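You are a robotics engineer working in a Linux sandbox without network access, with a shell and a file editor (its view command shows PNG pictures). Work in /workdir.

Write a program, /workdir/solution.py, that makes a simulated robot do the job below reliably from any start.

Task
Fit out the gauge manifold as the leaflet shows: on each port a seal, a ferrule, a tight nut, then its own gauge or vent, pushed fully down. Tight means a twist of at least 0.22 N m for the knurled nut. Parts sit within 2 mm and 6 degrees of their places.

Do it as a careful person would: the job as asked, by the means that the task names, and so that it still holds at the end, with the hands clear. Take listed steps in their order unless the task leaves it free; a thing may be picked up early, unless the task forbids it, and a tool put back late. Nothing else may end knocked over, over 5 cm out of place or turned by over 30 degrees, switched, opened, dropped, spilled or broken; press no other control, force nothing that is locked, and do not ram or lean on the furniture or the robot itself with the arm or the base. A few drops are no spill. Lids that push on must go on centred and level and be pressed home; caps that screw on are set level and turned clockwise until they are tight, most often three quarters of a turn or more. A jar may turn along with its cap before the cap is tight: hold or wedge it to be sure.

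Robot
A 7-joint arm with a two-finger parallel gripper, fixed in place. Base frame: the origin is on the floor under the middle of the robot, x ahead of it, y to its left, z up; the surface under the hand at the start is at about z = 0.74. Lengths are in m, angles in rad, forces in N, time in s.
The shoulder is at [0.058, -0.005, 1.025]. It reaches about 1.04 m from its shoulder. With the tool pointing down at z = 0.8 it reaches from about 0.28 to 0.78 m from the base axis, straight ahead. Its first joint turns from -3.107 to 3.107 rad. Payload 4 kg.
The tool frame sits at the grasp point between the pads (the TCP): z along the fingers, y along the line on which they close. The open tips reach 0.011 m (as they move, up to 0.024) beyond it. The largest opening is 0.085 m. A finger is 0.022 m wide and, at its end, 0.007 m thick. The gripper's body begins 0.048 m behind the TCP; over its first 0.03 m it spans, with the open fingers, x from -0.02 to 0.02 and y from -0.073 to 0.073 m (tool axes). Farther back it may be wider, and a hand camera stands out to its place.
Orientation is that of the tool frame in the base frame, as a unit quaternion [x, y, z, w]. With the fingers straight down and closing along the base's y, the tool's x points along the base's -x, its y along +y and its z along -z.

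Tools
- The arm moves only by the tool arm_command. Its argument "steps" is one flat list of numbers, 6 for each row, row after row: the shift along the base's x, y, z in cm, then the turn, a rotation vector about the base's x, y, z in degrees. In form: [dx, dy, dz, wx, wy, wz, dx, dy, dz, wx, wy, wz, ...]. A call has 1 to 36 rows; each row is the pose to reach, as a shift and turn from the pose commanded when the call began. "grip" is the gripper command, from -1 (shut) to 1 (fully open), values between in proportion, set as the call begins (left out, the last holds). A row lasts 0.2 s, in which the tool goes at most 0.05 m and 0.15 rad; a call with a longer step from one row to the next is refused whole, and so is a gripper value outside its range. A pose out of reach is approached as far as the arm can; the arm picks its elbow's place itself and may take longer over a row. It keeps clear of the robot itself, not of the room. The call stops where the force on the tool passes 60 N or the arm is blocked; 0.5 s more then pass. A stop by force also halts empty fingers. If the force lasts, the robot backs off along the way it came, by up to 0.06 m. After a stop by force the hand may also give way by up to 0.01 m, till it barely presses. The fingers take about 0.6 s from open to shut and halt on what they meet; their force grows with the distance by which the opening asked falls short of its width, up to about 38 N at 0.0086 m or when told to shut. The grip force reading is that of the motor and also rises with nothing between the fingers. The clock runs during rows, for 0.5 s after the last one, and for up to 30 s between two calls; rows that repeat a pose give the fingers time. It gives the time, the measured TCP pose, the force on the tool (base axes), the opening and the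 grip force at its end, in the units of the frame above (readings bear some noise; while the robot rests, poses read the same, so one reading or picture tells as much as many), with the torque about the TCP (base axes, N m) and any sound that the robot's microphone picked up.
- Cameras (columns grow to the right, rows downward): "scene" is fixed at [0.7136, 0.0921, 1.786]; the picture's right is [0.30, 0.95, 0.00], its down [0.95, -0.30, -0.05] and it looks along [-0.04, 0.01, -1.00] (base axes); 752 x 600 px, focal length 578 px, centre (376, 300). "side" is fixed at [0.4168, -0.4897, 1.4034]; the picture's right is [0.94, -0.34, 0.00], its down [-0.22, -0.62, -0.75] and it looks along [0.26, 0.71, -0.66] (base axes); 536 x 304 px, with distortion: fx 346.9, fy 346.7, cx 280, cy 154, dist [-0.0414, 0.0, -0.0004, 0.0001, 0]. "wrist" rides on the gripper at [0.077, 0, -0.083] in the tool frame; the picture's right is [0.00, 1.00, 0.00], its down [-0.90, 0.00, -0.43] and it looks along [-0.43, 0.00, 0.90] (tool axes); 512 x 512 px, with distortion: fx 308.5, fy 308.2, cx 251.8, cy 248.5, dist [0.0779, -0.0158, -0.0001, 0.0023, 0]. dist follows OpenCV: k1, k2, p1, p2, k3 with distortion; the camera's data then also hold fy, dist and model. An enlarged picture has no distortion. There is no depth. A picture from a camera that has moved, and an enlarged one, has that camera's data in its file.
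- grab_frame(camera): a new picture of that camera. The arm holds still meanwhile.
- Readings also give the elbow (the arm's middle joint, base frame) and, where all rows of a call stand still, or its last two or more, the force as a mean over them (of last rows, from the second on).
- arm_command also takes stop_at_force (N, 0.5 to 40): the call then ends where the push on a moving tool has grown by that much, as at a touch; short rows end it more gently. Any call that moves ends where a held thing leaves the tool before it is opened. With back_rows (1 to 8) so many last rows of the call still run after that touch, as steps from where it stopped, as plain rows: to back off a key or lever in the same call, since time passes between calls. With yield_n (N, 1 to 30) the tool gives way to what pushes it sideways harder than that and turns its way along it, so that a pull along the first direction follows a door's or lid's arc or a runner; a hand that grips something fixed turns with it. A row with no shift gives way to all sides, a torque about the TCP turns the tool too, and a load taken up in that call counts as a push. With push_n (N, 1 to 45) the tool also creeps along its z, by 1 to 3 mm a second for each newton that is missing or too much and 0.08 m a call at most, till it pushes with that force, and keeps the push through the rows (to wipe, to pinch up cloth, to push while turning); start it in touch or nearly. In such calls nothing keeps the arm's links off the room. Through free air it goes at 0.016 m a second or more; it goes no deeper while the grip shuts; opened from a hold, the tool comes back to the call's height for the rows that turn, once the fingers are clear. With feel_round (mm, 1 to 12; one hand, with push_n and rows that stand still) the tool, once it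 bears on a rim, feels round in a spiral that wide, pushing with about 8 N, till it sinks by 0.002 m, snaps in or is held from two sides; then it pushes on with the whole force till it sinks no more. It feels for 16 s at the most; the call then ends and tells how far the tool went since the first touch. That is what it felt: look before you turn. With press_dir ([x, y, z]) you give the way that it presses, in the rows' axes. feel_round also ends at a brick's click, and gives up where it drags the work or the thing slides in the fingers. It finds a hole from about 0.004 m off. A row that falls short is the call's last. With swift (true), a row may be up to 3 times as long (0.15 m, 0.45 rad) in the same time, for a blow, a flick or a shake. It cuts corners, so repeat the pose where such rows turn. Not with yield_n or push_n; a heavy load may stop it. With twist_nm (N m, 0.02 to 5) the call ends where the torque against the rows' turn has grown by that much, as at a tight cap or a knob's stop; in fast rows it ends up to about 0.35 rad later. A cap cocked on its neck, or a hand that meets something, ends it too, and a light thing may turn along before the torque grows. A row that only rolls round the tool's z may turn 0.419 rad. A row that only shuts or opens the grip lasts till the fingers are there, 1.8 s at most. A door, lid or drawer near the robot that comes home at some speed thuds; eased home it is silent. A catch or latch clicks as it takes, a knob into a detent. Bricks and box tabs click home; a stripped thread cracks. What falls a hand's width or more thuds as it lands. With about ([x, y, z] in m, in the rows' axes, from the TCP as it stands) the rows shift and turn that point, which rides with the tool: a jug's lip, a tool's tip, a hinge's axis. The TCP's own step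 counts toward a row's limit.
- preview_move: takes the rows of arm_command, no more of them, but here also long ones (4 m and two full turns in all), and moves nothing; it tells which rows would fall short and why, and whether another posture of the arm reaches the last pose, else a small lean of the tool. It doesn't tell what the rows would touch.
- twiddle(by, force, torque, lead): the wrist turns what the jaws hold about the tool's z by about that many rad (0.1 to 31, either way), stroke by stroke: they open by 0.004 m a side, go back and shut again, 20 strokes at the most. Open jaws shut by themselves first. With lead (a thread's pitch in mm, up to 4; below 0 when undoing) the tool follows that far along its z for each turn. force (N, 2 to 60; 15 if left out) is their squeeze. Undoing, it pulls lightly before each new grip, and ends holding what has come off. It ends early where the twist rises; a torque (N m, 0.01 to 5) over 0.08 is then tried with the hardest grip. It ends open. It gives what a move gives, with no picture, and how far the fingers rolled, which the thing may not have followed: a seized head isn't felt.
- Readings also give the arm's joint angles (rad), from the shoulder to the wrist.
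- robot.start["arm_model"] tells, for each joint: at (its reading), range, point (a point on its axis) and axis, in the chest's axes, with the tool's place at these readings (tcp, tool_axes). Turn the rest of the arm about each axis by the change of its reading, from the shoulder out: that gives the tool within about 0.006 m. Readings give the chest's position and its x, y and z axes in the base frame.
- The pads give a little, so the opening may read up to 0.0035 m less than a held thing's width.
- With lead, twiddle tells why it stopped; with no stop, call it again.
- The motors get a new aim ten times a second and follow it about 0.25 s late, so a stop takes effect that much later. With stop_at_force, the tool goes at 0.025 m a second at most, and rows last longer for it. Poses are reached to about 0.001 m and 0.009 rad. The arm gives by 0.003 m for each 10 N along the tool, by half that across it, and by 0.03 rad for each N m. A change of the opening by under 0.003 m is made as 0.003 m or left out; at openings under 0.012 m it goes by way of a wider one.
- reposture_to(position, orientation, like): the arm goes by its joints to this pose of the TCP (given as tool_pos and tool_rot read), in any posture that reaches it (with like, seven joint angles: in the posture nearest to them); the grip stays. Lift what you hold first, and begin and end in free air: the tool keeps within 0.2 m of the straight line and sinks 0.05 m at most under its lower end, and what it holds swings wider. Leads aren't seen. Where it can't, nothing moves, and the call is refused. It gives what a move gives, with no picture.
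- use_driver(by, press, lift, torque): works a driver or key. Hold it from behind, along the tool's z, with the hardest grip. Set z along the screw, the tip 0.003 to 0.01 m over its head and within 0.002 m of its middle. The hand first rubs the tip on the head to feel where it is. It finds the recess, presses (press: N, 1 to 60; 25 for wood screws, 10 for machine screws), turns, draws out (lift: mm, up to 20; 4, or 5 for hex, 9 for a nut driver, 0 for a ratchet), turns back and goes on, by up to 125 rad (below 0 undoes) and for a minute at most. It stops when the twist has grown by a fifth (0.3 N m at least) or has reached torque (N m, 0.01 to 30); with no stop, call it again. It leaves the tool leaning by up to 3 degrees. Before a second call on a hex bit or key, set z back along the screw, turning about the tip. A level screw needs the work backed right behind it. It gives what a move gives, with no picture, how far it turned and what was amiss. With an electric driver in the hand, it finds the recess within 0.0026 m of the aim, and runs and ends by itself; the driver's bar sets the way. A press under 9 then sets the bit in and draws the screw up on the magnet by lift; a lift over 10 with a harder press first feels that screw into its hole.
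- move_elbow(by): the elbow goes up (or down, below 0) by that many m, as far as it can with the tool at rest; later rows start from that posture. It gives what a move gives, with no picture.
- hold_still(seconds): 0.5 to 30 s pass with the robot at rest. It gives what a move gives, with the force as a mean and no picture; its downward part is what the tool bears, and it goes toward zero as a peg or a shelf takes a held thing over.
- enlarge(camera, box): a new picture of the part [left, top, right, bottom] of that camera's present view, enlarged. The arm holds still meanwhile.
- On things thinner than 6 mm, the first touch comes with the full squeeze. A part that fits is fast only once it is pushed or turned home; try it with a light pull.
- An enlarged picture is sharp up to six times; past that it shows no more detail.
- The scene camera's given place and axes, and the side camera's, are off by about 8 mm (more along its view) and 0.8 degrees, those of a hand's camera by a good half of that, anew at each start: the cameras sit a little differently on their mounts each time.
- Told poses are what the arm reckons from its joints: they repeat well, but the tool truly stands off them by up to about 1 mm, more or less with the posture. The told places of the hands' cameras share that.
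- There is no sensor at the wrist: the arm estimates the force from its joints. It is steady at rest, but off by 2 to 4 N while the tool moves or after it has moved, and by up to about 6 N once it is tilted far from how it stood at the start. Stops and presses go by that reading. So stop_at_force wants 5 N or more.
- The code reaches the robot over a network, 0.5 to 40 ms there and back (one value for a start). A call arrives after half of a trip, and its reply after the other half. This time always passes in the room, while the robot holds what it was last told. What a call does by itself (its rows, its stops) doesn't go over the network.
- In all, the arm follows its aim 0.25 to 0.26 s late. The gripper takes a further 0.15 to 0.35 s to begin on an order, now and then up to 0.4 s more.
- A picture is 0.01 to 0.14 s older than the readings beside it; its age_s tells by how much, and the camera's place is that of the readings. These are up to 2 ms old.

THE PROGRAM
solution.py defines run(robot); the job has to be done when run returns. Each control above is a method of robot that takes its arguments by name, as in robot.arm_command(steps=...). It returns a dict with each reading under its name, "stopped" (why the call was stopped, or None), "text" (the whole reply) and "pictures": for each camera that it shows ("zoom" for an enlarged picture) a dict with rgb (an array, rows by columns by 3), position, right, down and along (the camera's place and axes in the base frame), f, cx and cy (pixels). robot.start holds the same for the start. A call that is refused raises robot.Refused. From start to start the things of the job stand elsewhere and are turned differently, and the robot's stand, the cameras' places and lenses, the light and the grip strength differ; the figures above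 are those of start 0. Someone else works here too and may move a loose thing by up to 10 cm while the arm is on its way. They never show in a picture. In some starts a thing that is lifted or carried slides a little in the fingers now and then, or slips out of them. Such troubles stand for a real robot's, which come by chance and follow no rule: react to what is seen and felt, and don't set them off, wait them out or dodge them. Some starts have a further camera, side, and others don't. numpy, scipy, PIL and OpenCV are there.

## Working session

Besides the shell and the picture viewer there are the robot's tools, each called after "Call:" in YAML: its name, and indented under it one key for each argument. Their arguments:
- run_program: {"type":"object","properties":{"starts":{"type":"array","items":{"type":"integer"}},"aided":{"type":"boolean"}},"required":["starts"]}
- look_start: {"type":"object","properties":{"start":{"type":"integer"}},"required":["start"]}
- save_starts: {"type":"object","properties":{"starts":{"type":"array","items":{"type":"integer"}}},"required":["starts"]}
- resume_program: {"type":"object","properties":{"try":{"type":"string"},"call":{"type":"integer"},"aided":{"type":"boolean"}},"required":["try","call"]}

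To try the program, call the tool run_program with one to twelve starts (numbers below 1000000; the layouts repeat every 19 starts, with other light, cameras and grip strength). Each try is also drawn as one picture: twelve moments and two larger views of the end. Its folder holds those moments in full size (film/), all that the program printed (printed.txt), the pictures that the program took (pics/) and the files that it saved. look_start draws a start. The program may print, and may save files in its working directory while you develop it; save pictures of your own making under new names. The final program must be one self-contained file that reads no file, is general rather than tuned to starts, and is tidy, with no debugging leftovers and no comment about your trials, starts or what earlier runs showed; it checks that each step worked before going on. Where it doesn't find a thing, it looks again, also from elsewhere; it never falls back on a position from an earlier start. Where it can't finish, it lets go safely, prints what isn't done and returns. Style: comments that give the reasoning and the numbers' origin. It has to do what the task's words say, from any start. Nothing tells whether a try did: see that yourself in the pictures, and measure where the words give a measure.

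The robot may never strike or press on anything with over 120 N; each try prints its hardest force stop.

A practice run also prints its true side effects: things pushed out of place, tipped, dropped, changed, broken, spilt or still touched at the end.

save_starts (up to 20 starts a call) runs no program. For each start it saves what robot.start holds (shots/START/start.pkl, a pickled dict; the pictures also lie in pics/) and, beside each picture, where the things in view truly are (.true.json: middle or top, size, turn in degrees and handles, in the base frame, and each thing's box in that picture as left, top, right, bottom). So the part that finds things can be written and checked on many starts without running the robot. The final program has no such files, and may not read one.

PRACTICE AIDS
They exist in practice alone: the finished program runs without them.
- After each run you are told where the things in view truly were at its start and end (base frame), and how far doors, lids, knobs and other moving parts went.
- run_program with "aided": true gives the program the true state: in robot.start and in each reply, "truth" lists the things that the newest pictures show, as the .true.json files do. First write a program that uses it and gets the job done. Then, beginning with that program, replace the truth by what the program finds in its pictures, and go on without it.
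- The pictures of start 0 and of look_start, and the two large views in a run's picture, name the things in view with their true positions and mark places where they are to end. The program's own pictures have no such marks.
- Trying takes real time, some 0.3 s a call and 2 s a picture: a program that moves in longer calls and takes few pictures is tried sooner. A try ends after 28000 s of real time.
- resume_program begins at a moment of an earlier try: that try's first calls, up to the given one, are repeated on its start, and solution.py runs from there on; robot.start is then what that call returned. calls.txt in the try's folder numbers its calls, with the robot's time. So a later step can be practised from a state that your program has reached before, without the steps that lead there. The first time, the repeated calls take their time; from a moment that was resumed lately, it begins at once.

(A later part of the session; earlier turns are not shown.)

```bash
cd /workdir; cat dev/src/f_job.py
```

```text
# --------------------------------------------------------------------------------------- job

TABLE = 0.74                   # as the task gives it; the calibration refines it
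TOUCH = 7                      # N; the force reading is off by up to 4 N in motion
# The height of each part's foot over its port's foot when it is home; the nut's is before it is turned.
SEAT = {SEAL: 13 * MM, FERRULE: 17 * MM, NUT: 17 * MM, **dict.fromkeys(GAUGES, 0.0)}
SEAL_DROP = 8 * MM             # the seal is let go with the tips just over the rim, and falls in
NUT_HOME = 12 * MM
PITCH = 1.4 * MM
CLEAR = 1.5                    # edge scores: 2.5 to 6 on a part, under 1 beside it
# Views for the calibration: the first of two ports, distance, yaw and tilt in degrees.
CALIBRATION_VIEWS = ((2, 0.33, 0, 25), (2, 0.2, 0, 25), (2, 0.2, 90, 20), (1, 0.2, -90, 20), (1, 0.21, -30, 0), (0, 0.2, 0, 40))


class Fitter:
    """Does the job, step by step. `held` is the part in the fingers, `hold` the tool's pose in its frame."""

    def __init__(self, robot):
        self.robot = robot
        self.arm = Arm(robot)
        self.bench = None
        self.held = self.hold = None
        self.retreat = None   # while the hand is down at something: the two poses that lead back up

    # ---- getting about

    def spheres(self):
        return loaded(self.arm.width, self.held, self.hold)

    def go_home(self, azimuth):
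        """Puts the elbow up, over the table's near edge, with the camera looking straight down."""
        self.arm.reposture(Pose(np.append(SHOULDER[:2] + 0.45 * turn(UP * azimuth)[:2, 0], 1.1), attitude(azimuth, 25 * DEG)))

    def travel(self, goal, **options):
        """Goes to the goal over the top of everything, as low as leaves 15 mm of room."""
        arm, spheres = self.arm, self.spheres()
        for height in CRUISE + np.array([0, 0.03, 0.06, 0.1, 0.15, 0.2]):
            a, b = (raised(pose, spheres, self.bench.table + height - 2 * MM) for pose in (arm.pose, goal))
            across = [between(a, b, share) for share in np.linspace(0, 1, 30)]
            if (self.bench.clearance(np.array([pose(spheres[0]) for pose in across]), spheres[1]).min() > 15 * MM
                    and min(lowest(pose, spheres) for pose in across) > self.bench.table + CRUISE - 8 * MM):
                break
        else:
            raise Trouble("no free way")
        rows = rows_between(a, b, between)
        if np.linalg.norm(a.p - arm.pose.p) > MM:
            rows = rows_between(arm.pose, a, straight) + rows
        if np.linalg.norm(b.p - goal.p) > MM:
            rows += rows_between(b, goal, straight)
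        self.expect_free(arm.follow(rows, **options))
        log('travel', height, 'err', (arm.pose.p - goal.p) * 1000, 'q', arm.joints.round(2), np.array(joints_for(goal) or [0]).round(2)) #DEV

    @staticmethod
    def expect_free(stopped):
        if stopped:
            raise Trouble(stopped)

    def descend(self, goal, slow=8 * MM, pace=MM, force=TOUCH):
        """Goes straight to the goal, the last stretch at `pace` a row; tells whether it touched."""
        arm = self.arm
        length = max(np.linalg.norm(goal.p - arm.pose.p), MM)
        left = np.append(np.arange(length - 3 * MM, slow, -3 * MM), np.arange(min(slow, length - pace), 0, -pace))
        stopped = arm.follow([straight(goal, arm.pose, rest / length) for rest in left] + [goal], stop_at_force=force)
        log('descend', (arm.pose.p - goal.p) * 1000, np.array(arm.reply['ft_force']), stopped or '') #DEV
        return stopped

    # ---- finding things

    def view_from(self, target, distance, yaw, tilt):
        pose = camera_pose(target, distance, bearing(target) + yaw * DEG, tilt * DEG)
        self.travel(raised(pose, self.spheres(), self.bench.table + CRUISE))

    def find_bench(self):
        """The scene camera tells where to look first; the hand camera has the last word."""
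        hint = find_manifold(View(self.robot.start["pictures"]["scene"]), TABLE)
        for azimuth in ([bearing(hint.p)] if hint else []) + list(np.array([0, -40, 40, -80, 80, -20, 20]) * DEG):
            self.go_home(azimuth)
            manifold = find_manifold(self.arm.look(), TABLE)
            if manifold:
                self.bench = Bench(manifold)
                return
        raise Trouble("the manifold is not to be seen")

    def calibrate(self):
        """Finds the camera's true place on the hand, and the manifold's, from the ports seen from
        several sides. Only bearings count: a ring's size is a poor measure of its distance."""
        shots = []
        for first, distance, yaw, tilt in CALIBRATION_VIEWS:
            rims = np.array(self.bench.ports) + UP * PORT.height
            self.view_from(rims[first:first + 2].mean(0), distance, yaw, tilt)
            shots += [(port, self.arm.look(rims[port], 0.034)) for port in (first, first + 1)]

        def sighting(port, view, x, step, count, depths):
            view.camera = view.told * Pose(x[:3], turn(x[3:6]))
            foot = Pose.level(x[6:9], x[9])(PORT_FEET[port])
            u, v, ray = sight_lines(view, foot + UP * PORT.height)
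            ways = [slide(u, step, count), slide(v, step, count), slide(ray, 6 * MM, depths)]
            pose, _ = fit_shape(view, PORT, Pose.level(foot), ways if depths else ways[:2])
            return port, view.told, view.camera.local(pose(UP * PORT.height)), np.array([u, v])

        def misses(x):   # in units of what is to be expected: 0.2 mm, and the task's 5 mm and 0.5 degrees
            rims = Pose.level(x[6:9], x[9])(PORT_FEET + UP * PORT.height)
            off = [across @ ((told * Pose(x[:3], turn(x[3:6])))(seen) - rims[port]) for port, told, seen, across in sightings]
            return np.concatenate([np.ravel(off) / (0.2 * MM), x[:3] / (5 * MM), x[3:6] / 0.008])

        x = np.concatenate([self.arm.mount, self.bench.manifold.p, [self.bench.manifold.yaw]])
        for search in ((0.6 * MM, 28, 2), (0.3 * MM, 4, 0)):
            sightings = [sighting(port, view, x, *search) for port, view in shots]
            x = least_squares(misses, x, x_scale=MM, loss="soft_l1").x
        log('cal', (x * 1000).round(2), 'miss', (misses(x)[:-6] * 0.2).round(1)) #DEV
        self.arm.mount, self.bench = x[:6], Bench(Pose.level(x[6:9], x[9]))
        return np.median(np.abs(misses(x)[:-6])) < 2

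    def survey(self):
        """Looks over the whole mat, for the furniture and the loose parts."""
        bench, views = self.bench, []
        for x, distance, tilt in ((-0.25, 0.46, 36), (0, 0.5, 32), (0.3, 0.46, 36)):
            self.view_from(bench.manifold([x, 0, 0]), distance, 0, tilt)
            views.append(self.arm.look())
            if x < 0:
                board, score = find_square(views, BOARD_LOOK, bench.manifold * Pose.level([-0.28, 0, 0]))
                bench.board = fit_ridges(self.arm.look(board.p, 0.08), board) if score > 0.5 else None
                log('board', score) #DEV
        rack, score = find_square(views[1:], RACK_LOOK, bench.manifold * Pose.level([0.3, 0, 0]))
        bench.rack = rack if score > 0.4 else None
        log('rack', score, rack.p) #DEV
        leaflet, score = find_leaflet(views, bench.manifold * Pose.level([0, -0.22, 0], np.pi))
        bench.leaflet = leaflet if score > 0.4 else None
        log('leaflet', score, leaflet.p, leaflet.yaw / DEG) #DEV
        for view in views:
            bench.update(view)
        spots = bench.manifold(lattice(np.arange(-0.3, 0.4, 0.02), np.arange(0.08, 0.25, 0.02), [0]))
        bench.spots = np.array([spot for spot in spots if 0.42 < gap(spot, SHOULDER) < 0.68
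                                and any(view.share(MAT, spot + circle(0.035)).mean() > 0.9 for view in views)])

    def search(self, shape):
        """Looks for a missing part from one side after another, also behind the manifold."""
        for x, y, yaw in ((0, -0.06, 0), (-0.25, 0, 0), (0.3, 0, 0), (0, 0.15, 0), (-0.15, -0.1, 60), (0.15, -0.1, -60),
                          (0.45, -0.1, 0), (0.3, 0.2, 0), (-0.3, 0.2, 0), (-0.4, -0.1, 0)):
            self.view_from(self.bench.manifold([x, y, 0]), 0.36, yaw, 22)
            self.bench.update(self.arm.look())
            if self.bench.loose(shape):
                return
        raise Trouble(f"no loose {shape.name} is to be seen")

    # ---- taking a part

    def seat(self, shape, port):
        return Pose.level(self.bench.ports[port] + UP * (SEAT[shape] + SEAL_DROP * (shape is SEAL)))

    def hover_over(self, shape, seat, ignore, near):
        """Goes over the part that is best taken (or the one `near` a point), and looks whether
        all is still as it was. Gives the plan for it."""
        arm, bench = self.arm, self.bench
        for looks in range(6):
            if not bench.loose(shape):
                self.search(shape)
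            things = bench.loose(shape)
            if near is not None:
                things = [min(things, key=lambda thing: gap(thing.middle, near))]
            plan = best_plan(bench, things, seat, ignore, arm.pose)
            if plan is None:
                raise NoRoom(f"there is no room to take the {shape.name}")
            log('plan', shape.name, plan.thing.middle, 'tilt', plan.tilt / DEG, 'higher', plan.higher * 1000, 'room', plan.pick.room * 1000, plan.put.room * 1000, 'cost', plan.cost) #DEV
            if looks and gap(plan.pick.hover.p, arm.pose.p) < 0.03:
                return plan
            self.travel(plan.pick.hover, grip=arm.grip_value(open_width(shape) + 0.02))
            bench.update(arm.look())
        raise Trouble(f"the {shape.name} does not stay where it is seen")

    def measure(self, thing):
        """Measures a loose part closely; one that is not there is struck off."""
        shape = thing.shape
        view = self.arm.look(thing.middle, shape.radius + shape.height / 2 + 0.008)
        ways = sideways(0.5 * MM, 10) if thing.upright else on_table(0.8 * MM, 5, 2 * DEG, 3)
        pose, score = fit_shape(view, shape, thing.pose, ways)
        log('measure', shape.name, pose.p, (pose.p - thing.pose.p) * 1000, score) #DEV
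        dbg(view, shape, pose) #DEV
        if score < CLEAR:
            self.bench.things.remove(thing)
            raise Trouble(f"the {shape.name} is not where it was seen")
        thing.pose = pose

    def take(self, shape, seat, ignore=(), near=None):
        """Picks a part up in such a way that it can be set down at `seat`."""
        arm = self.arm
        plan = self.hover_over(shape, seat, ignore, near)
        thing, pick = plan.thing, plan.pick
        hold = thing.pose.inverse() * pick.goal
        self.expect_free(arm.follow(rows_between(arm.pose, pick.hover, between) + rows_between(pick.hover, pick.above, straight, 0.025),
                                    grip=arm.grip_value(open_width(shape))))
        self.retreat = [pick.above, pick.hover]
        self.measure(thing)
        goal = thing.pose * hold
        self.retreat[0] = goal.shifted(UP * straight_rise(shape))
        if self.descend(goal, slow=4 * MM) and arm.pose.p[2] > goal.p[2] + 1.5 * MM:
            raise Trouble(f"the fingers met something on the way to the {shape.name}")
        arm.grip(shut_width(shape) - 9 * MM)   # 9 mm short gives the full force
        log('grip', arm.width, arm.reply['gripper_force'], np.array(arm.reply['ft_force'])) #DEV
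        self.held, self.hold = shape, thing.pose.inverse() * arm.pose
        self.bench.things.remove(thing)
        if not self.holding():
            raise Trouble(f"the fingers missed the {shape.name}")
        self.withdraw()

    def holding(self):
        """The pads give by up to 3.5 mm."""
        return self.held is not None and -4.5 * MM < self.arm.width - shut_width(self.held) < 2.5 * MM

    def withdraw(self):
        """Goes back the way it came down."""
        (above, hover), self.retreat = self.retreat, None
        self.expect_free(self.arm.follow(rows_between(self.arm.pose, above, straight, 0.015)
                                         + rows_between(above, hover, straight, 0.03)))

    def check_hold(self):
        """Measures how the part sits in the fingers: it may have slid, or turned about their line."""
        arm, shape = self.arm, self.held
        if not self.holding():
            raise Trouble(f"the {shape.name} has slipped out")
        part = arm.pose * self.hold.inverse()
        view = arm.look(part(UP * shape.height / 2), shape.radius + shape.height / 2 + 0.01)
        across = arm.pose.R[:, 1]
        ahead = unit(np.cross(across, part.axis))
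        part = Pose(part.p - across * (across @ (part.p - arm.pose.p)), np.array([ahead, across, np.cross(ahead, across)]).T)
        _, up, ray = sight_lines(view, part(UP * shape.height))
        stretch = np.array([1, 0.47, 1]) if shape is SEAL else 1.0
        pose, score = fit_shape(view, shape, part, [slide(up, 0.4 * MM, 18), slide(across, 0.4 * MM, 2), slide(ray, 2 * MM, 3), swing(across, 2.5 * DEG, 5)], stretch)
        log('hold', shape.name, 'w', arm.width, (part.local(pose.p) * 1000).round(2), 'pitch', np.degrees(np.arcsin(pose.axis @ ahead)), score) #DEV
        dbg(view, shape, pose, stretch) #DEV
        self.hold = pose.inverse() * arm.pose

    # ---- setting a part down

    def look_over(self, hover):
        """Stands back from a port, so that the camera looks down on it past the fingers."""
        back = hover.shifted(0.04 * unit(np.cross(hover.R[:, 1], UP)))
        self.travel(raised(back, self.spheres(), self.bench.table + CRUISE))

    def port_offset(self, port):
        """Where the port seems to be from here, less where it is: the arm's error in this posture."""
        arm, fitted = self.arm, self.bench.fitted[port]
        shape = NUT if NUT in fitted else PORT
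        known = Pose.level(self.bench.ports[port] + UP * NUT_HOME * (shape is NUT))
        view = arm.look(known(UP * shape.height), 0.03)
        view.cover(part_corners(self.held, arm.pose * self.hold.inverse()))
        if FERRULE in fitted and shape is PORT:
            view.cover(part_corners(FERRULE, self.seat(FERRULE, port)))
        pose, score = fit_shape(view, shape, known, sideways(0.4 * MM, 5))
        log('port', port, shape.name, (pose.p - known.p) * 1000, score) #DEV
        dbg(view, shape, pose) #DEV
        return pose.p - known.p if score > CLEAR else np.zeros(3)

    def approach(self, seat, ignore):
        approach = best_approach(self.bench, self.held, seat, self.hold, ignore, self.arm.pose)
        if approach is None:
            raise NoRoom(f"there is no room to set the {self.held.name} down")
        return approach

    def come_down(self, approach):
        arm = self.arm
        self.expect_free(arm.follow(rows_between(arm.pose, approach.hover, between)
                                    + rows_between(approach.hover, approach.above, straight, 0.02)))
        self.retreat = [approach.above, approach.hover]

    def let_go(self):
        self.arm.grip(open_width(self.held))
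        self.held = None
        self.withdraw()

    def press_in(self, goal):
        """Lowers the held part to its place. Where it lands on a rim, it feels for the hole."""
        arm, gauge = self.arm, self.held in GAUGES
        for _ in range(4):
            # Going on past its place by 3 mm, the arm's give presses it with 10 N.
            self.descend(Pose(np.append(arm.aim.p[:2], goal.p[2] - 3 * MM), arm.aim.R), slow=0.04 if gauge else 0.012, pace=1.5 * MM if gauge else MM)
            short = arm.pose.p[2] - goal.p[2]
            log('short', short * 1000) #DEV
            if not self.holding():
                raise Trouble(f"the {self.held.name} has slipped out")
            if short < MM:
                return
            stopped = arm.feel_round(4 * MM, 20 if gauge else 10)
            log('feel', (arm.pose.p - goal.p) * 1000, stopped, arm.reply['text'][:300].replace('\n', ' ')) #DEV
        raise Trouble(f"the {self.held.name} does not go in")

    def put(self, port):
        """Sets the held part on the port."""
        arm, shape = self.arm, self.held
        seat = self.seat(shape, port)
        self.look_over(self.approach(seat, [port]).hover)
        self.check_hold()
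        seat = seat.shifted(self.port_offset(port))
        seat = seat.shifted(globals().get('OFFSET', np.zeros(3)) @ arm.pose.R.T) #DEV
        approach = self.approach(seat, [port])
        self.come_down(approach)
        if shape is SEAL:
            self.descend(approach.goal)
        else:
            self.press_in(approach.goal)
        self.let_go()

    def set_aside(self, seat):
        """Sets the held part down on the mat."""
        shape = self.held
        self.travel(self.approach(seat, []).hover)
        self.check_hold()
        approach = self.approach(seat, [])
        self.come_down(approach)
        self.descend(approach.goal.shifted(-UP * MM))
        self.bench.things.append(Thing(shape, seat))
        self.let_go()

    def make_room(self, works, wanted=()):
        """Sets aside the one loose thing without which `works(ignore)` holds; failing that, the
        wanted part itself, to be taken anew from a better place."""
        bench = self.bench
        near = lambda thing: min(gap(thing.middle, point) for point in [*bench.ports, *(w.middle for w in wanted)])
        others = sorted((thing for thing in bench.things if thing not in wanted and near(thing) < 0.2), key=near)
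        for thing in itertools.chain((other for other in others if works([other])), wanted):
            for lying in (False, True)[:1 + (not thing.upright)]:
                for seat in bench.free_seats(thing.shape, lying):
                    if gap(seat.p, thing.pose.p) > 0.03 and best_plan(bench, [thing], seat, [], self.arm.pose):
                        log('set aside', thing.shape.name, thing.middle, seat.p, lying) #DEV
                        self.take(thing.shape, seat, near=thing.middle)
                        return self.set_aside(seat)
        raise Trouble("no room can be made")

    # ---- checking a port

    def inspect(self, shape, port):
        """Looks down on the port; tells whether this part is in its place there."""
        arm = self.arm
        home = Pose.level(self.bench.ports[port] + UP * SEAT[shape])
        if shape in RINGS:
            self.look_over(raised(Pose(home.p, arm.pose.R), self.spheres(), self.bench.table + CRUISE + 0.01))
        view = arm.look(home(UP * shape.height), 0.034)
        pose, score = fit_shape(view, shape, home, sideways(0.4 * MM, 10))
        log('inspect', shape.name, (pose.p - home.p) * 1000, score) #DEV
        dbg(view, shape, pose) #DEV
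        return True

    # ---- the nuts

    def tighten(self, port):
        arm, bench = self.arm, self.bench
        foot = bench.ports[port] + UP * NUT_HOME
        stroke = nut_stroke(bench, foot, [port])
        if stroke is None:
            return self.make_room(lambda ignore: nut_stroke(bench, foot, [port, *ignore]))
        above = stroke[0].shifted(UP * straight_rise(NUT))
        hover = raised(above, self.spheres(), bench.table + CRUISE + 0.01)
        self.travel(hover, grip=arm.grip_value(open_width(NUT)))
        self.come_down(Approach(0, hover, above, stroke[0]))
        self.descend(stroke[0], slow=0)
        every = 4 if stroke[0].axis[2] < -0.999 else 1   # a row that only rolls may turn 24 degrees
        forth = [pose.shifted(-UP * PITCH * i / 72) for i, pose in enumerate(stroke)][::every]
        back = stroke[::every][::-1]
        turns, firm = 0, 0
        while turns < 9 and firm < 2:
            arm.grip(shut_width(NUT) - 9 * MM)
            before = arm.reply["moment"][2]
            stopped = arm.follow(forth[1:])
            twist = arm.reply["moment"][2]
            turns += (len(forth) - 1) * every / 72
            log('stroke', turns, 'before', before, 'twist', twist, 'w', arm.width, np.array(arm.reply['ft_force']), arm.reply['gripper_force'], stopped or '') #DEV
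            firm += twist > 0.35
            arm.grip(open_width(NUT))
            log('   open', arm.reply["moment"][2]) #DEV
            if firm < 2:
                self.expect_free(arm.follow(back[1:]))
        self.retreat = [arm.pose.shifted(UP * straight_rise(NUT)), raised(arm.pose, self.spheres(), bench.table + CRUISE + 0.01)]
        self.withdraw()
        bench.tight[port] = firm >= 2

    # ---- the whole

    def recover(self):
        """After trouble: gets clear, and looks what has become of things round about."""
        arm = self.arm
        if self.held and not self.holding():
            arm.grip(max(arm.width + 6 * MM, open_width(self.held)))
            self.held = None
        if self.retreat:
            self.withdraw()
        if not self.held:
            self.view_from(np.append(arm.pose.p[:2], self.bench.table), 0.34, 0, 22)
            self.bench.update(arm.look())

    def fit_part(self, shape, port):
        bench, seat = self.bench, self.seat(shape, port)
        try:
            if self.held is not shape:
                self.take(shape, seat, [port])
        except NoRoom:
            return self.make_room(lambda ignore: best_plan(bench, bench.loose(shape), seat, [port, *ignore], self.arm.pose), bench.loose(shape))
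        self.put(port)
        if self.inspect(shape, port):
            bench.fitted[port].append(shape)

    def persist(self, done, step):
        """Repeats a step until it is done, seven times at the most."""
        for _ in range(7):
            if done():
                break
            try:
                step()
            except (Trouble, self.robot.Refused) as trouble:
                log('TROUBLE', trouble) #DEV
                with suppress(Trouble, self.robot.Refused):
                    self.recover()
        return done()

    def next_gauge(self, ports):
        """The easiest gauge goes first, which clears the way for the others."""
        def cost(port):
            things = self.bench.loose(GAUGES[port])
            plan = things and best_plan(self.bench, things, self.seat(GAUGES[port], port), [port], self.arm.pose)
            return plan.cost if plan else np.inf

        return min(ports, key=cost)

    def work(self):
        if self.bench is None:
            self.find_bench()
            self.calibrate()
            self.survey()
        bench = self.bench
        for shape in RINGS:
            for port in range(4):
                log('=====', shape.name, port); checkpoint(self) #DEV
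                if not self.persist(lambda: shape in bench.fitted[port], lambda: self.fit_part(shape, port)):
                    raise Trouble(f"{shape.name} {port}")
                if shape is NUT:
                    self.persist(lambda: bench.tight[port], lambda: self.tighten(port))
        ports = list(range(4))
        while ports:
            port = self.next_gauge(ports)
            ports.remove(port)
            log('=====', GAUGES[port].name, port); checkpoint(self) #DEV
            self.persist(lambda: GAUGES[port] in bench.fitted[port], lambda: self.fit_part(GAUGES[port], port))
        self.travel(raised(self.arm.pose, self.spheres(), self.bench.table + 0.25))


def run(robot):
    try:
        fitter = Fitter(robot)
        if 'STATE' in globals(): restore(fitter) #DEV
        fitter.work()
    except Trouble as trouble:
        print("Not done:", trouble)
```

```bash
cd /workdir; cat dev/src/d_arm.py; cat dev/src/e_plan.py
```

```text
# --------------------------------------------------------------------------------------- arm

# From the arm's model: the shoulder on the first joint's axis, the two links, and the hand.
SHOULDER = np.array([0.06, 0.0, 1.025])
UPPER_ARM, FOREARM, HAND = 0.421, 0.314, 0.31
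STRETCH = 0.722                # shoulder to wrist; 0.735 would be a straight elbow
FULL_OPENING = 0.085
CAMERA = np.array([0.077, 0.0, -0.083])
CAMERA_AXIS = np.array([-0.43, 0.0, 0.903])
FINGERS_DOWN = np.diag([1.0, -1.0, -1.0])


def attitude(yaw, tilt=0.0, lean=0.0):
    """Tool axes. `yaw` is the heading of the camera's side, `tilt` swings the fingers from
    straight down towards that side, and `lean` swings them along the line on which they close."""
    return Rotation.from_euler("ZYX", [yaw, -tilt, lean]).as_matrix() @ FINGERS_DOWN


def angles_of(R):
    return np.arctan2(R[1, 0], R[0, 0]), np.arcsin(np.clip(R[2, 0], -1, 1)), np.arctan2(-R[2, 1], -R[2, 2])


def bearing(point):
    return heading(point - SHOULDER)


def joints_for(pose):
    """Joint angles with the elbow straight over the line from shoulder to wrist, or None."""
    wrist = pose.p - HAND * pose.axis - SHOULDER
    length, out = np.linalg.norm(wrist), np.hypot(*wrist[:2])
    if not 0.28 < length <= STRETCH or out < 0.2:
        return None
    lift = np.arctan2(out, wrist[2]) - np.arccos((UPPER_ARM**2 + length**2 - FOREARM**2) / (2 * UPPER_ARM * length))
    bend = np.arccos((length**2 - UPPER_ARM**2 - FOREARM**2) / (2 * UPPER_ARM * FOREARM))
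    M = (turn(UP * heading(wrist)) @ turn(NORTH * (lift + bend))).T @ pose.R
    side = 1 if M[0, 2] >= 0 else -1
    roll, pitch = np.arctan2(side * M[1, 2], side * M[0, 2]), side * np.arccos(np.clip(M[2, 2], -1, 1))
    spin = wrap(np.arctan2(side * M[2, 1], -side * M[2, 0]) - np.pi)
    if abs(pitch) > 1.95 or abs(spin) > 2.85:   # the joints end at 2.04 and 3.05
        return None
    return [heading(wrist), lift, 0.0, bend, -roll, pitch, -spin]


def tip_length(width):
    """How far the tips stand beyond the TCP. The fingers swing on 57.5 mm links, and a touch on
    the table at a known opening gave the offset."""
    return np.sqrt(0.0575**2 - (width / 2 - 0.0055) ** 2) - 0.0337


def finger_points(width, side):
    """A finger's pad and its joints in the tool's frame, as two convex bodies."""
    y, tip = width / 2 / MM, tip_length(width) / MM
    across = np.linspace(-11, 11, 5)
    pad = np.vstack([lattice(across, [y, y + 7], [tip]), lattice(across, [y + 13], tip - np.arange(6, 37, 6)),
                     lattice([-11, 11], [y], tip - np.arange(6, 37, 6))])
    joints = np.vstack([lattice([-14, 0, 14], [y + out], [tip - back])
                        for out, back in ((2, 38), (12, 37), (22, 38), (32, 47), (32, 58), (2, 58))])
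    return pad * [1, side, 1] * MM, joints * [1, side, 1] * MM


def hand_spheres(width):
    """The whole hand as spheres in the tool's frame, measured in pictures of it."""
    links = np.vstack([lattice([-20, 20], [-y, y], [-z]) for y, z in
                       ((7, 48), (21, 48), (35, 44), (50, 48), (62, 54), (72, 62))]) * MM
    points = np.vstack([*finger_points(width, 1), *finger_points(width, -1), links])
    bulk = np.array([(0, 0, -z, 39) for z in range(112, 290, 25)]          # body and wrist
                    + [(0, 0, -310, 56), (0, -52, -82, 22), (0, 52, -82, 22)]
                    + [(80, 0, -100, 25), (50, 0, -115, 17), (52, -24, -152, 31), (52, 24, -152, 31)]) * MM  # cameras
    return np.vstack([points, bulk[:, :3]]), np.append(np.zeros(len(points)), bulk[:, 3])


def between(a, b, share):
    """A pose on the way from a to b. The wrist swings round the shoulder, which keeps it within
    reach, and the camera never passes the side of the robot, where the last joint has its stop."""
    def coordinates(pose):
        wrist = pose.p - HAND * pose.axis - SHOULDER
        yaw, tilt, lean = angles_of(pose.R)
        return np.array([heading(wrist), np.hypot(*wrist[:2]), pose.p[2], wrap(yaw - heading(wrist)), tilt, lean])

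    swing_angle, out, z, yaw, tilt, lean = (1 - share) * coordinates(a) + share * coordinates(b)
    R = attitude(swing_angle + yaw, tilt, lean)
    p = SHOULDER + out * np.array([np.cos(swing_angle), np.sin(swing_angle), 0]) + HAND * R[:, 2]
    return Pose(np.array([p[0], p[1], z]), R)


def straight(a, b, share):
    rotvec = Rotation.from_matrix(b.R @ a.R.T).as_rotvec()
    return Pose(a.p + share * (b.p - a.p), turn(share * rotvec) @ a.R)


def rows_between(a, b, way, step=0.04):
    """Poses from a to b, at most `step` and 0.125 rad apart, with a gentle start and end."""
    shares = np.linspace(0, 1, 25)
    poses = [way(a, b, share) for share in shares]
    rows = np.cumsum([0] + [max(np.linalg.norm(q.p - p.p) / step, 1e-6,
                                Rotation.from_matrix(q.R @ p.R.T).magnitude() / 0.125)
                            for p, q in zip(poses, poses[1:])])
    count = int(np.ceil(rows[-1]))
    paces = np.ones(count) if count < 2 else np.array([0.4, *np.ones(count - 1), 0.6 if count > 2 else 0.7])
    return [way(a, b, share) for share in np.interp(np.cumsum(paces) / paces.sum() * rows[-1], rows, shares)]


class Arm:
    """The robot's calls in terms of poses; keeps the latest readings and the camera's correction."""

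    def __init__(self, robot):
        self.robot = robot
        self.mount = np.zeros(6)
        self.gain = None
        self.note(robot.start)

    def note(self, reply, aim=None):
        """Rows count from the commanded pose, which the measured one trails by up to 1.5 mm for a
        while. So the aim is kept, and only eased towards the reading, lest an offset persist."""
        self.reply = reply
        self.pose = Pose(np.array(reply["tool_pos"]), Rotation.from_quat(reply["tool_rot"]).as_matrix())
        self.width = reply["width"]
        self.joints = np.array(reply["joint angles"])
        kept = aim and not reply["stopped"] and np.linalg.norm(aim.p - self.pose.p) < 6 * MM
        self.aim = straight(aim, self.pose, 0.2) if kept else self.pose
        return reply["stopped"]

    def steps(self, poses):
        return [float(x) for pose in poses for x in
                (*(pose.p - self.aim.p) * 100,
                 *Rotation.from_matrix(pose.R @ self.aim.R.T).as_rotvec(degrees=True))]

    def follow(self, poses, **options):
        """Runs through the poses and rests at the last; gives the reason if it was stopped."""
        poses = poses + poses[-1:]
        for first in range(0, len(poses), 36):
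            rows = poses[first:first + 36]
            stopped = self.note(self.robot.arm_command(steps=self.steps(rows), **options), rows[-1])
            if stopped:
                return stopped

    def feel_round(self, reach, force):
        """Feels in a spiral for the hole under the held part, and pushes it in."""
        return self.note(self.robot.arm_command(steps=[0] * 12, feel_round=reach / MM, push_n=force, press_dir=[0, 0, -1]))

    def move(self, goal, step=0.04, **options):
        return self.follow(rows_between(self.pose, goal, straight, step), **options)

    @staticmethod
    def grip_value(width):
        return float(np.clip(2 * width / FULL_OPENING - 1, -1, 1))

    def grip(self, width):
        """Drives the fingers to this opening; gives the opening that they reach."""
        self.note(self.robot.arm_command(steps=[0] * 6, grip=self.grip_value(width)), self.aim)
        return self.width

    def reposture(self, pose):
        self.note(self.robot.reposture_to(position=pose.p.tolist(), like=[float(q) for q in joints_for(pose)],
                                          orientation=Rotation.from_matrix(pose.R).as_quat().tolist()))

    def look(self, at=None, half=None):
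        """The hand camera's whole view, or the square of that half-width about a point."""
        u, v, size = 256, 256, 256
        if at is not None:
            seen = self.pose.local(at) - CAMERA
            depth = max(seen @ CAMERA_AXIS, 0.03)
            size = np.clip(308.5 * half / depth, 43, 256)   # sharp up to six times
            u = np.clip(252 + 308.5 * seen[1] / depth, size, 512 - size)
            v = np.clip(248 + 308.5 * (seen @ np.cross(CAMERA_AXIS, NORTH)) / depth, size, 512 - size)
        left, top = int(u - size), int(v - size)
        reply = self.robot.enlarge(camera="wrist", box=[left, top, left + int(2 * size), top + int(2 * size)])
        view = View(reply["pictures"]["zoom"], self.mount, None if at is None else self.gain)
        self.gain = view.gain
        for side in (-1, 1):
            for body in finger_points(self.width + 2 * MM, side):
                view.cover(self.pose(body))
        return view


def camera_pose(target, distance, yaw, tilt):
    """The tool's pose that has `target` in the middle of the hand camera's picture."""
    R = attitude(yaw, tilt)
    return Pose(target - R @ (CAMERA + distance * CAMERA_AXIS), R)



# ---------------------------------------------------------------------------------- planning

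CRUISE = 0.125                 # over the table; the tallest loose gauge stands 0.110
TILTS = np.array([0, 10, 20, -10, 30, -20, 40, -30, 50, 58, -40, 65, 72, -50, -58, 90, -90]) * DEG
SPINS = np.arange(36) * 10 * DEG


def shut_width(shape):
    """The opening with the part in the fingers. The rubber seal holds only as a slim oval."""
    return 12.8 * MM if shape is SEAL else 2 * shape.radius


def open_width(shape):
    return 2 * shape.radius + (8 if shape in RINGS else 16) * MM


def straight_rise(shape):
    """How far the hand goes straight up or down at a part: a gauge's stem is 35 mm in its port."""
    return (22 if shape in RINGS else 45) * MM


def hold_for(shape, tilt, higher=0.0):
    """The tool's pose in the part's frame, closing along its y."""
    R, tip = attitude(0, tilt), tip_length(shut_width(shape))
    if shape in GAUGES:   # 9 mm of pad beyond the axis leave the tips clear of the table under a lying one
        return Pose(UP * shape.grip_at - R[:, 2] * (tip - 9 * MM), R)
    # The pads' lowest corner stays over the port's rim, which the ferrule enters by 3 mm. The seal
    # slips out unless they reach down to its foot. Tilted, the corner moves in on the part's axis,
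    # so that the pads still bear from 1.5 mm over it.
    low = {SEAL: -2.2 if 0 < abs(tilt) < 35 * DEG else -0.6, FERRULE: 4, NUT: 3}[shape] * MM + higher
    slope, side = max(np.tan(abs(tilt)), 0.01), -1 if tilt < 0 else 1
    behind = np.clip(1.5 * (1 / slope - slope), -5, 11 * np.cos(tilt)) * MM
    return Pose(np.array([-side * behind, 0, low]) - R @ [-side * 11 * MM, 0, tip], R)


def loaded(width, shape=None, hold=None):
    """The hand's spheres together with points on what it holds."""
    points, radii = hand_spheres(width)
    load = np.empty((0, 3)) if shape is None else part_corners(shape, hold.inverse())
    return np.vstack([points, load]), np.append(radii, np.zeros(len(load)))


def lowest(pose, spheres):
    return (pose(spheres[0])[:, 2] - spheres[1]).min()


def raised(pose, spheres, floor, way=UP):
    """The pose, lifted that way till all is over `floor` and drawn in as far as the reach asks."""
    pose = pose.shifted(way * max(0, floor - lowest(pose, spheres)) / way[2])
    wrist = pose.p - HAND * pose.axis - SHOULDER
    excess = gap(wrist, 0) - np.sqrt(max((STRETCH - 4 * MM) ** 2 - wrist[2] ** 2, 0.1))
    return pose.shifted(-max(excess, 0) * unit(wrist * [1, 1, 0]))


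def awkwardness(joints):
    """A cost for postures near the last joint's stop, or near a straight wrist, where the arm
    swings its elbow about and loses accuracy."""
    return 0.15 * (joints[6] / 1.5) ** 2 + 3 * max(0, 0.55 - abs(joints[5])) + 0.3 * max(0, -joints[5])


@dataclass
class Approach:
    """The way down to a grasp: from `hover` to `above`, and then straight down to `goal`."""
    cost: float
    hover: Pose
    above: Pose
    goal: Pose


def best_approach(bench, shape, at, hold, ignore, start):
    """Spins the hand round a part at `at`; gives the approach with the most room, or None."""
    empty, full = hand_spheres(open_width(shape)), loaded(shut_width(shape), shape, hold)
    on_ridge = shape is SEAL and bench.on_board(at.p) and at.p[2] > bench.table + RIDGE_TOP / 2
    options, paths = [], []
    for spin in SPINS + (bench.board.yaw - at.yaw if on_ridge else 0):
        goal = at * Pose.level(np.zeros(3), spin) * hold
        if goal.axis[2] > -0.25 or abs(goal.R[2, 1]) > 0.1 or lowest(goal, empty) < bench.table - MM:
            continue
        # A seal is best taken across its ridge; any other way, the tips bear on the ridge.
        on_top = on_ridge and abs(goal.R[:, 1] @ bench.board.R[:, 0]) > 0.1
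        if on_top and lowest(goal, empty) < at.p[2] - MM:
            continue
        above = goal.shifted(UP * straight_rise(shape))
        # Rising partly backwards keeps the part in the camera's view.
        hover = raised(above, full, max(bench.table + CRUISE, at.p[2] + 0.06), unit(UP - goal.axis))
        joints = [joints_for(pose) for pose in (goal, above, hover)]
        if all(joints):
            detour = 0.05 * Rotation.from_matrix(hover.R @ start.R.T).magnitude()
            options.append(Approach(max(map(awkwardness, joints)) + detour + 0.7 * on_top, hover, above, goal))
            path = [straight(above, hover, share) for share in np.linspace(0, 1, 5)]
            paths.append([np.vstack([a(empty[0]), b(full[0])]) for a, b in zip([goal] + path, [above] + path)])
    if not options:
        return None
    ignore = [*ignore, bench.board] if on_ridge else ignore
    rooms = bench.clearance(np.array(paths), np.append(empty[1], full[1]), ignore).min(1)
    for option, room in zip(options, rooms):
        option.cost += 3 * max(0, 1 - room / (12 * MM)) ** 2
        option.room = room #DEV
    return min((o for o, room in zip(options, rooms) if room > 0.5 * MM), key=lambda o: o.cost, default=None)


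@dataclass
class Plan:
    cost: float
    thing: Thing
    pick: Approach


def best_plan(bench, things, seat, ignore, start):
    """Which of these things to take, and how, so that it can be set upright at `seat`."""
    best, shape = None, things[0].shape
    # Beside a bracket, a ring can still be taken by its upper part.
    for higher, tilt in lattice({FERRULE: (0, 2.8 * MM), NUT: (0, 4.5 * MM, 10 * MM)}.get(shape, [0]), TILTS):
        cost = abs(tilt) * (1.6 if tilt > 0 else 2.2) + 2.5 * higher / shape.height
        hold = hold_for(shape, tilt, higher)
        for thing in things:
            if best and best.cost < cost:
                break
            pick = best_approach(bench, shape, thing.pose, hold, [thing, *ignore], start)
            if pick is None or (best and best.cost < cost + pick.cost):
                continue
            put = best_approach(bench, shape, seat, hold, [thing, *ignore], pick.goal)
            total = put and cost + pick.cost + put.cost + 0.3 * gap(pick.hover.p, start.p)
            if put and (best is None or total < best.cost):
                best = Plan(total, thing, pick)
                best.put, best.tilt, best.higher = put, tilt, higher #DEV
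    return best


def nut_stroke(bench, foot, ignore):
    """The tool's poses, 5 degrees apart, along the longest clockwise stroke for which there is room."""
    points, radii = hand_spheres(open_width(NUT))
    best = []
    for tilt in np.array([0, 8, 16, 25]) * DEG:
        poses = [Pose.level(foot, bearing(foot) + spin) * hold_for(NUT, tilt) for spin in np.arange(120, -121, -5) * DEG]
        rooms = bench.clearance(np.array([pose(points) for pose in poses]), radii, ignore)
        stroke = []
        for pose, room in zip(poses, rooms):
            stroke = stroke + [pose] if room > 5 * MM and joints_for(pose.shifted(UP * straight_rise(NUT))) else []
            best = max(best, stroke, key=len)
        if len(best) > 18:
            return best
    return best if len(best) > 9 else None
```

```bash
cd /workdir; grep -v -e stroke -e '   open' -e travel runs/026_start7/log.txt | cut -c1-200 | sed -n '1,400p' | awk '/===== nut 0/{f=1} f' | head -120; grep stroke runs/026_start7/log.txt | awk '{print $3,$7}' | tr '\n' ';' | cut -c1-2500
```

```text
[162] ===== nut 0
[162] plan nut [0.5623 0.242  0.7496] tilt 0 higher 0 room 18.16 21.24 cost 0.04722
[164] things vent fi(0.604 0.694 0.91) thermoc(0.789 0.625 0.71) nut(0.508 -0.115 1.43) cold ca(0.534 0.541 0.93) thermal(0.687 0.384 0.87) nut(0.478 0.096 1.25) nut(0.465 0.292 1.47) nut(0.561 0.241 
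[164] plan nut [0.5608 0.2411 0.7496] tilt 0 higher 0 room 19.38 21.24 cost 0.00226
[166] measure nut [0.56   0.2402 0.7406] [-0.7969 -0.875   0.    ] 2.873
[167] descend [ 0.1566 -0.3446 -0.7088] [-0.6  1.7  1.2] 
[168] grip 0.0407 19.6 [-1.   2.4  1.3]
[169] TROUBLE stopped in row 6: the held thing left the tool; the commanded pose is now the measured one
[172] things vent fi(0.604 0.694 0.91) thermoc(0.789 0.625 0.71) nut(0.508 -0.115 1.43) cold ca(0.534 0.541 0.93) nut(0.478 0.096 1.25) nut(0.465 0.292 1.47) thermal(0.687 0.385 0.78) nut(0.567 0.244 
[172] plan nut [0.5673 0.2444 0.7496] tilt 0 higher 0 room 13.14 21.24 cost 0.0298
[174] things vent fi(0.604 0.694 0.91) thermoc(0.789 0.625 0.71) nut(0.508 -0.115 1.43) cold ca(0.534 0.541 0.93) nut(0.478 0.096 1.25) nut(0.465 0.292 1.47) thermal(0.687 0.385 0.78) nut(0.569 0.245 
[174] plan nut [0.5693 0.245  0.7496] tilt 0 higher 0 room 20.08 21.24 cost 0.01479
[176] measure nut [0.5683 0.2448 0.7406] [-1.0156 -0.1406  0.    ] 2.895
[177] descend [ 0.4384  0.0507 -0.1088] [-1.   0.5 -0.1] 
[178] grip 0.0407 19.8 [-1.1  0.4  0.2]
[181] hold nut w 0.0407 [ 0.81 -0.25 -0.77] pitch -1.016 2.464
[182] port 0 port [ 0.2125 -0.075   0.    ] 4.354
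[184] descend [-0.3375 -0.256   2.1098] [-1.   0.2  2.7] 
[184] short -0.8902
[188] inspect nut [ 0.    -0.125  0.   ] 3.361
[191] descend [-0.2245  0.0443 -0.6088] [-0.9  1.6  0.7] 
[251] descend [-0.4245  0.0443 -0.5088] [-1.5  1.1 -0.2] 
[311] descend [-0.2245  0.3443  0.7912] [-1.3  0.  -0.4] 
[371] descend [ 0.2755  0.1443 -0.0088] [-1.5  2.2 -0.3] 
[431] descend [-0.0245  0.0443 -0.4088] [-0.8  2.  -0.9] 
[491] descend [-0.4245  0.0443  0.4912] [-1.5  1.1 -0.1] 
[551] descend [-0.5245 -0.0557 -0.5088] [-0.7  0.1  1. ] 
[608] ===== nut 1
[608] plan nut [0.4648 0.292  0.7496] tilt 0 higher 0 room 81.85 21.24 cost 0.1693
[610] things vent fi(0.604 0.694 0.91) thermoc(0.789 0.625 0.71) nut(0.508 -0.115 1.43) cold ca(0.534 0.541 0.93) nut(0.478 0.096 1.25) thermal(0.687 0.385 0.78) nut(0.465 0.290 1.50)
[610] plan nut [0.4647 0.2904 0.7496] tilt 0 higher 0 room 81.97 21.24 cost 0.03726
[612] measure nut [0.464  0.2902 0.7406] [-0.6719 -0.25    0.    ] 3.534
[613] descend [ 0.0905 -0.0687 -0.4088] [-2.5  1.1  0.4] 
[614] grip 0.0407 15.6 [-2.3  1.8  0.2]
[617] hold nut w 0.0407 [ 1.23 -0.1  -1.02] pitch -1.172 2.776
[618] port 1 port [-0.0875 -0.0625  0.    ] 4.051
[620] descend [-0.528  -0.6561  1.9557] [-2.   1.   0.1] stopped in row 18: the force on the tool changed by as much as was asked; the commanded pose now lies on the row's line, as far along as the to
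[620] short -1.044
[624] inspect nut [0.2875 0.075  0.    ] 3.742
[627] descend [ 0.3309  0.1443 -0.0088] [-1.   1.7  0.1] 
[687] descend [-0.1691 -0.2557  0.0912] [-1.9  1.2 -0.3] 
[711] ===== nut 2
[711] plan nut [ 0.5079 -0.1152  0.7496] tilt 0 higher 0 room 22.61 20.88 cost 0.2226
[713] things vent fi(0.604 0.694 0.91) thermoc(0.789 0.625 0.71) cold ca(0.534 0.541 0.93) nut(0.478 0.096 1.25) thermal(0.687 0.385 0.78) nut(0.507 -0.116 1.50)
[713] plan nut [ 0.5072 -0.1155  0.7496] tilt 0 higher 0 room 23.26 20.88 cost 0.06363
[715] measure nut [ 0.507  -0.1154  0.7406] [-0.2344  0.1562  0.    ] 3.77
[716] descend [-0.2052 -0.026   0.3912] [-2.2  2.6  0.1] 
[717] grip 0.04 19.3 [-1.8  2.7 -0.4]
[720] hold nut w 0.04 [-1.01 -0.14 -4.  ] pitch 0.2344 2.688
[721] port 2 port [0.075  0.1875 0.    ] 4.59
[723] descend [ 0.2712 -0.3     3.3002] [-1.6  2.3  4.2] 
[723] short 0.3002
[727] inspect nut [ 0.0375 -0.0625  0.    ] 3.434
[730] descend [ 0.1864 -0.0557 -0.4088] [-0.5  1.2  0.1] 
[770] ===== nut 3
[770] plan nut [0.4775 0.0961 0.7496] tilt 0 higher 0 room 59.72 8.287 cost 0.5524
[772] things vent fi(0.604 0.694 0.91) thermoc(0.789 0.625 0.71) cold ca(0.534 0.541 0.93) thermal(0.687 0.385 0.78) nut(0.476 0.094 1.50)
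[772] plan nut [0.4756 0.0939 0.7496] tilt 0 higher 0 room 62.4 8.287 cost 0.4196
[774] measure nut [0.475  0.0943 0.7406] [-0.5469  0.3906  0.    ] 3.319
[775] descend [0.1933 0.0464 0.0912] [-0.9  2.4  0.6] 
[776] grip 0.0407 17 [-0.3  2.2  0.4]
[779] hold nut w 0.0407 [-0.58 -0.38  0.33] pitch 9.068e-20 2.742
[780] port 3 port [0.1375 0.2875 0.    ] 4.768
[782] descend [ 0.281  -0.1055  3.429 ] [-2.5  1.   2.6] 
[782] short 0.429
[786] inspect nut [-0.025   0.1375  0.    ] 3.604
[789] descend [-0.3581  0.0444 -0.4088] [-0.7  2.7  1.1] 
[941] ===== thermal gauge 3
[941] plan thermal gauge [0.6869 0.3851 0.7946] tilt 10 higher 0 room 17.69 43.69 cost 0.3338
[943] things vent fi(0.604 0.694 0.91) thermoc(0.789 0.625 0.71) cold ca(0.534 0.541 0.93) thermal(0.687 0.385 0.93)
[943] plan thermal gauge [0.6867 0.3847 0.7946] tilt 10 higher 0 room 17.6 43.69 cost 0.288
[945] measure thermal gauge [0.6865 0.3845 0.7406] [-0.1875 -0.1563  0.    ] 3.059
[946] descend [0.1737 0.5556 0.2551] [-2.1  2.  -0.3] 
[947] grip 0.0391 20 [-1.6  1.7  0. ]
[950] hold thermal gauge w 0.0391 [-0.06 -0.41 -0.2 ] pitch 0.07812 2.626
[951] port 3 nut [-0.2625  0.4125  0.    ] 3.952
[953] descend [0.2564 0.108  2.4971] [-0.3  2.9  1.7] stopped in row 31: the force on the tool changed by as much as was asked; the commanded pose now lies on the row's line, as far along as the tool 
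[953] short -0.5029
[956] inspect thermal gauge [0.225 0.15  0.   ] 3.376
[956] ===== cold cathode gauge 1
[956] plan cold cathode gauge [0.5336 0.5414 0.7956] tilt 10 higher 0 room 13 41.74 cost 0.3573
[958] things thermoc(0.789 0.625 0.71) vent fi(0.602 0.693 0.80) cold ca(0.533 0.542 0.92)
[958] plan cold cathode gauge [0.5333 0.5418 0.7956] tilt 10 higher 0 room 13 41.74 cost 0.2918
[960] measure cold cathode gauge [0.533  0.5413 0.7406] [-0.3125 -0.5156  0.    ] 3.042
[961] descend [0.1431 0.0611 0.1807] [-0.7  2.9 -1.1] 
[962] grip 0.0497 20.1 [-0.3  3.3 -1. ]
[965] hold cold cathode gauge w 0.0497 [ 0.5 -0.7 -0.3] pitch -0.3906 3.049
[966] port 1 nut [0.125  0.1375 0.    ] 3.764
[968] descend [ 0.2573  0.5418 16.9161] [ 0.2  4.6 -1.5] stopped in row 23: the force on the tool changed by as much as was asked; the commanded pose now lies on the row's line, as far along as the to
[968] short 13.92
[969] feel [-0.6784  0.1272 13.1161] None time_s: 2150.0 tool_pos: [0.6335, 0.219, 0.8992] tool_rot: [0.963, 0.254, 0.092, -0.025] ft_force: [-0.4, 6.2, 1.5] mean force: [-1.05, 2.53, 2.21] moment: [-
[970] descend [-0.4    -0.3    16.1161] [-0.4  5.  -3.4] stopped in row 5: the force on the tool changed by as much as was asked; the commanded pose now lies on the row's line, as far along as the too
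[970] short 13.12
[971] feel [ 0.9216 -2.1728 12.5161] None time_s: 2168.6 tool_pos: [0.6351, 0.2167, 0.8986] tool_rot: [0.961, 0.262, 0.089, -0.033] ft_force: [-3.0, 10.8, 2.3] mean force: [-0.23, 4.72, 2.81] moment: 
[972] descend [-0.3    -0.1    15.4161] [ 0.4  3.4 -2.9] stopped in row 5: the force on the tool changed by as much as was asked; the commanded pose now lies on the row's line, as far along as the too
[972] short 12.42
[973] feel [ 0.9216 -2.0728  2.4161] stopped in row 2: it sank and bears again, or is held from two sides; the commanded pose is now the measured one time_s: 2175.4 tool_pos: [0.6351, 0.2168, 0.8885] 
[974] descend [0.1    0.     5.3161] [-2.2  4.1 -3.8] stopped in row 5: the force on the tool changed by as much as was asked; the commanded pose now lies on the row's line, as far along as the tool g
[974] short 2.316
[975] feel [-0.2784 -0.6728 -2.5839] stopped in row 2: it sank and bears again, or is held from two sides; the commanded pose is now the measured one time_s: 2190.2 tool_pos: [0.6339, 0.2182, 0.8835] 
[975] TROUBLE the cold cathode gauge does not go in
[977] TROUBLE stopped in row 5: the held thing left the tool; the commanded pose is now the measured one
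[980] things thermoc(0.789 0.625 0.71) vent fi(0.602 0.693 0.80)
[982] things thermoc(0.789 0.625 0.71) vent fi(0.602 0.693 0.80)
[984] things thermoc(0.789 0.625 0.71) vent fi(0.602 0.693 0.80)
[986] things vent fi(0.603 0.694 0.96) thermoc(0.788 0.624 0.78)
[988] things vent fi(0.603 0.694 0.96) thermoc(0.788 0.624 0.78)
[990] things vent fi(0.603 0.694 0.96) thermoc(0.788 0.624 0.78)
[992] things vent fi(0.603 0.694 0.96) thermoc(0.788 0.624 0.78)
[994] things vent fi(0.604 0.694 0.98) thermoc(0.787 0.624 0.81)
[996] things vent fi(0.604 0.694 0.98) thermoc(0.787 0.624 0.81)
[998] things vent fi(0.604 0.694 0.98) thermoc(0.787 0.624 0.81)
[1000] things vent fi(0.604 0.694 0.98) thermoc(0.787 0.624 0.81)
[1000] TROUBLE no loose cold cathode gauge is to be seen
[1002] things vent fi(0.604 0.694 0.98) thermoc(0.787 0.624 0.81)
[1004] things vent fi(0.604 0.694 0.98) thermoc(0.787 0.624 0.81)
[1006] things vent fi(0.604 0.694 0.98) thermoc(0.787 0.624 0.81)
[1008] things vent fi(0.604 0.694 0.96) thermoc(0.788 0.624 0.79)
[1010] things vent fi(0.604 0.694 0.96) thermoc(0.788 0.624 0.79)
[1012] things vent fi(0.604 0.694 0.96) thermoc(0.788 0.624 0.79)
0.6667 0.25;1.333 0.18;2 0.08;2.667 0.18;3.333 0.14;4 0.04;4.667 0.16;5.333 0.32;6 0.08;6.667 0.23;7.333 0.31;8 0.18;8.667 0.06;9.333 0.29;0.6667 0.21;1.333 0.24;2 0.18;2.667 0.27;3.333 0.18;4 0.2;4.667 0.19;5.333 0.18;6 0.29;6.667 0.27;7.333 0.23;8 0.19;8.667 0.16;9.333 0.27;0.6667 0.2;1.333 0.32;2 0.06;2.667 0.17;3.333 0.22;4 0.26;4.667 0.11;5.333 0.12;6 0.12;6.667 0.21;7.333 0.28;8 0.25;8.667 0.25;9.333 0.29;0.6667 0.24;1.333 0.28;2 0.36;2.667 0.3;3.333 0.13;4 0.3;4.667 0.26;5.333 0.16;6 0.26;6.667 0.25;7.333 0.28;8 0.21;8.667 0.17;9.333 0.3;0.6667 0.3;1.333 0.25;2 0.26;2.667 0.15;3.333 0.26;4 0.15;4.667 0.17;5.333 0.11;6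 0.11;6.667 0.32;7.333 0.23;8 0.15;8.667 0.21;9.333 0.21;0.6667 0.28;1.333 0.18;2 0.26;2.667 0.26;3.333 0.09;4 0.29;4.667 0.09;5.333 0.2;6 0.1;6.667 0.1;7.333 0.25;8 0.09;8.667 0.18;9.333 0.2;0.6667 0.08;1.333 0.31;2 0.24;2.667 0.38;3.333 0.14;4 0.24;4.667 0.29;5.333 0.21;6 0.15;6.667 0.17;7.333 0.18;8 0.27;8.667 0.23;9.333 0.21;0.6667 0.21;1.333 0.14;2 0.13;2.667 0.08;3.333 0.19;4 0.26;4.667 0.07;5.333 0.21;6 0.46;6.667 0.24;7.333 0.29;8 0.24;8.667 0.31;9.333 0.3;0.6667 0.34;1.333 0.39;2 0.28;2.667 0.15;3.333 0.19;4 0.4;0.6667 0.15;1.333 0.08;2 0.19;2.667 0.2;3.333 0.22;4 0.03;4.667 0.22;5.333 0.15;6 0.43;6.667 0.43;0.1667 0.17;0.3333 0.23;0.5 0.24;0.6667 0.14;0.8333 0.2;1 0.14;1.167 0.14;1.333 0.21;1.5 0.08;1.667 0.16;1.833 0.07;2 0.2;2.167 0.11;2.333 0.09;2.5 0.28;2.667 0.19;2.833 0.19;3 0.13;3.167 0.09;3.333 0.22;3.5 0.06;3.667 0.09;3.833 0.15;4 0.15;4.167 0.05;4.333 0.08;4.5 0.3;4.667 0.34;4.833 0.12;5 0.26;5.167 0.24;5.333 0.28;5.5 0.16;5.667 0.31;5.833 0.33;6 0.21;6.167 0.46;6.333 0.38;
```

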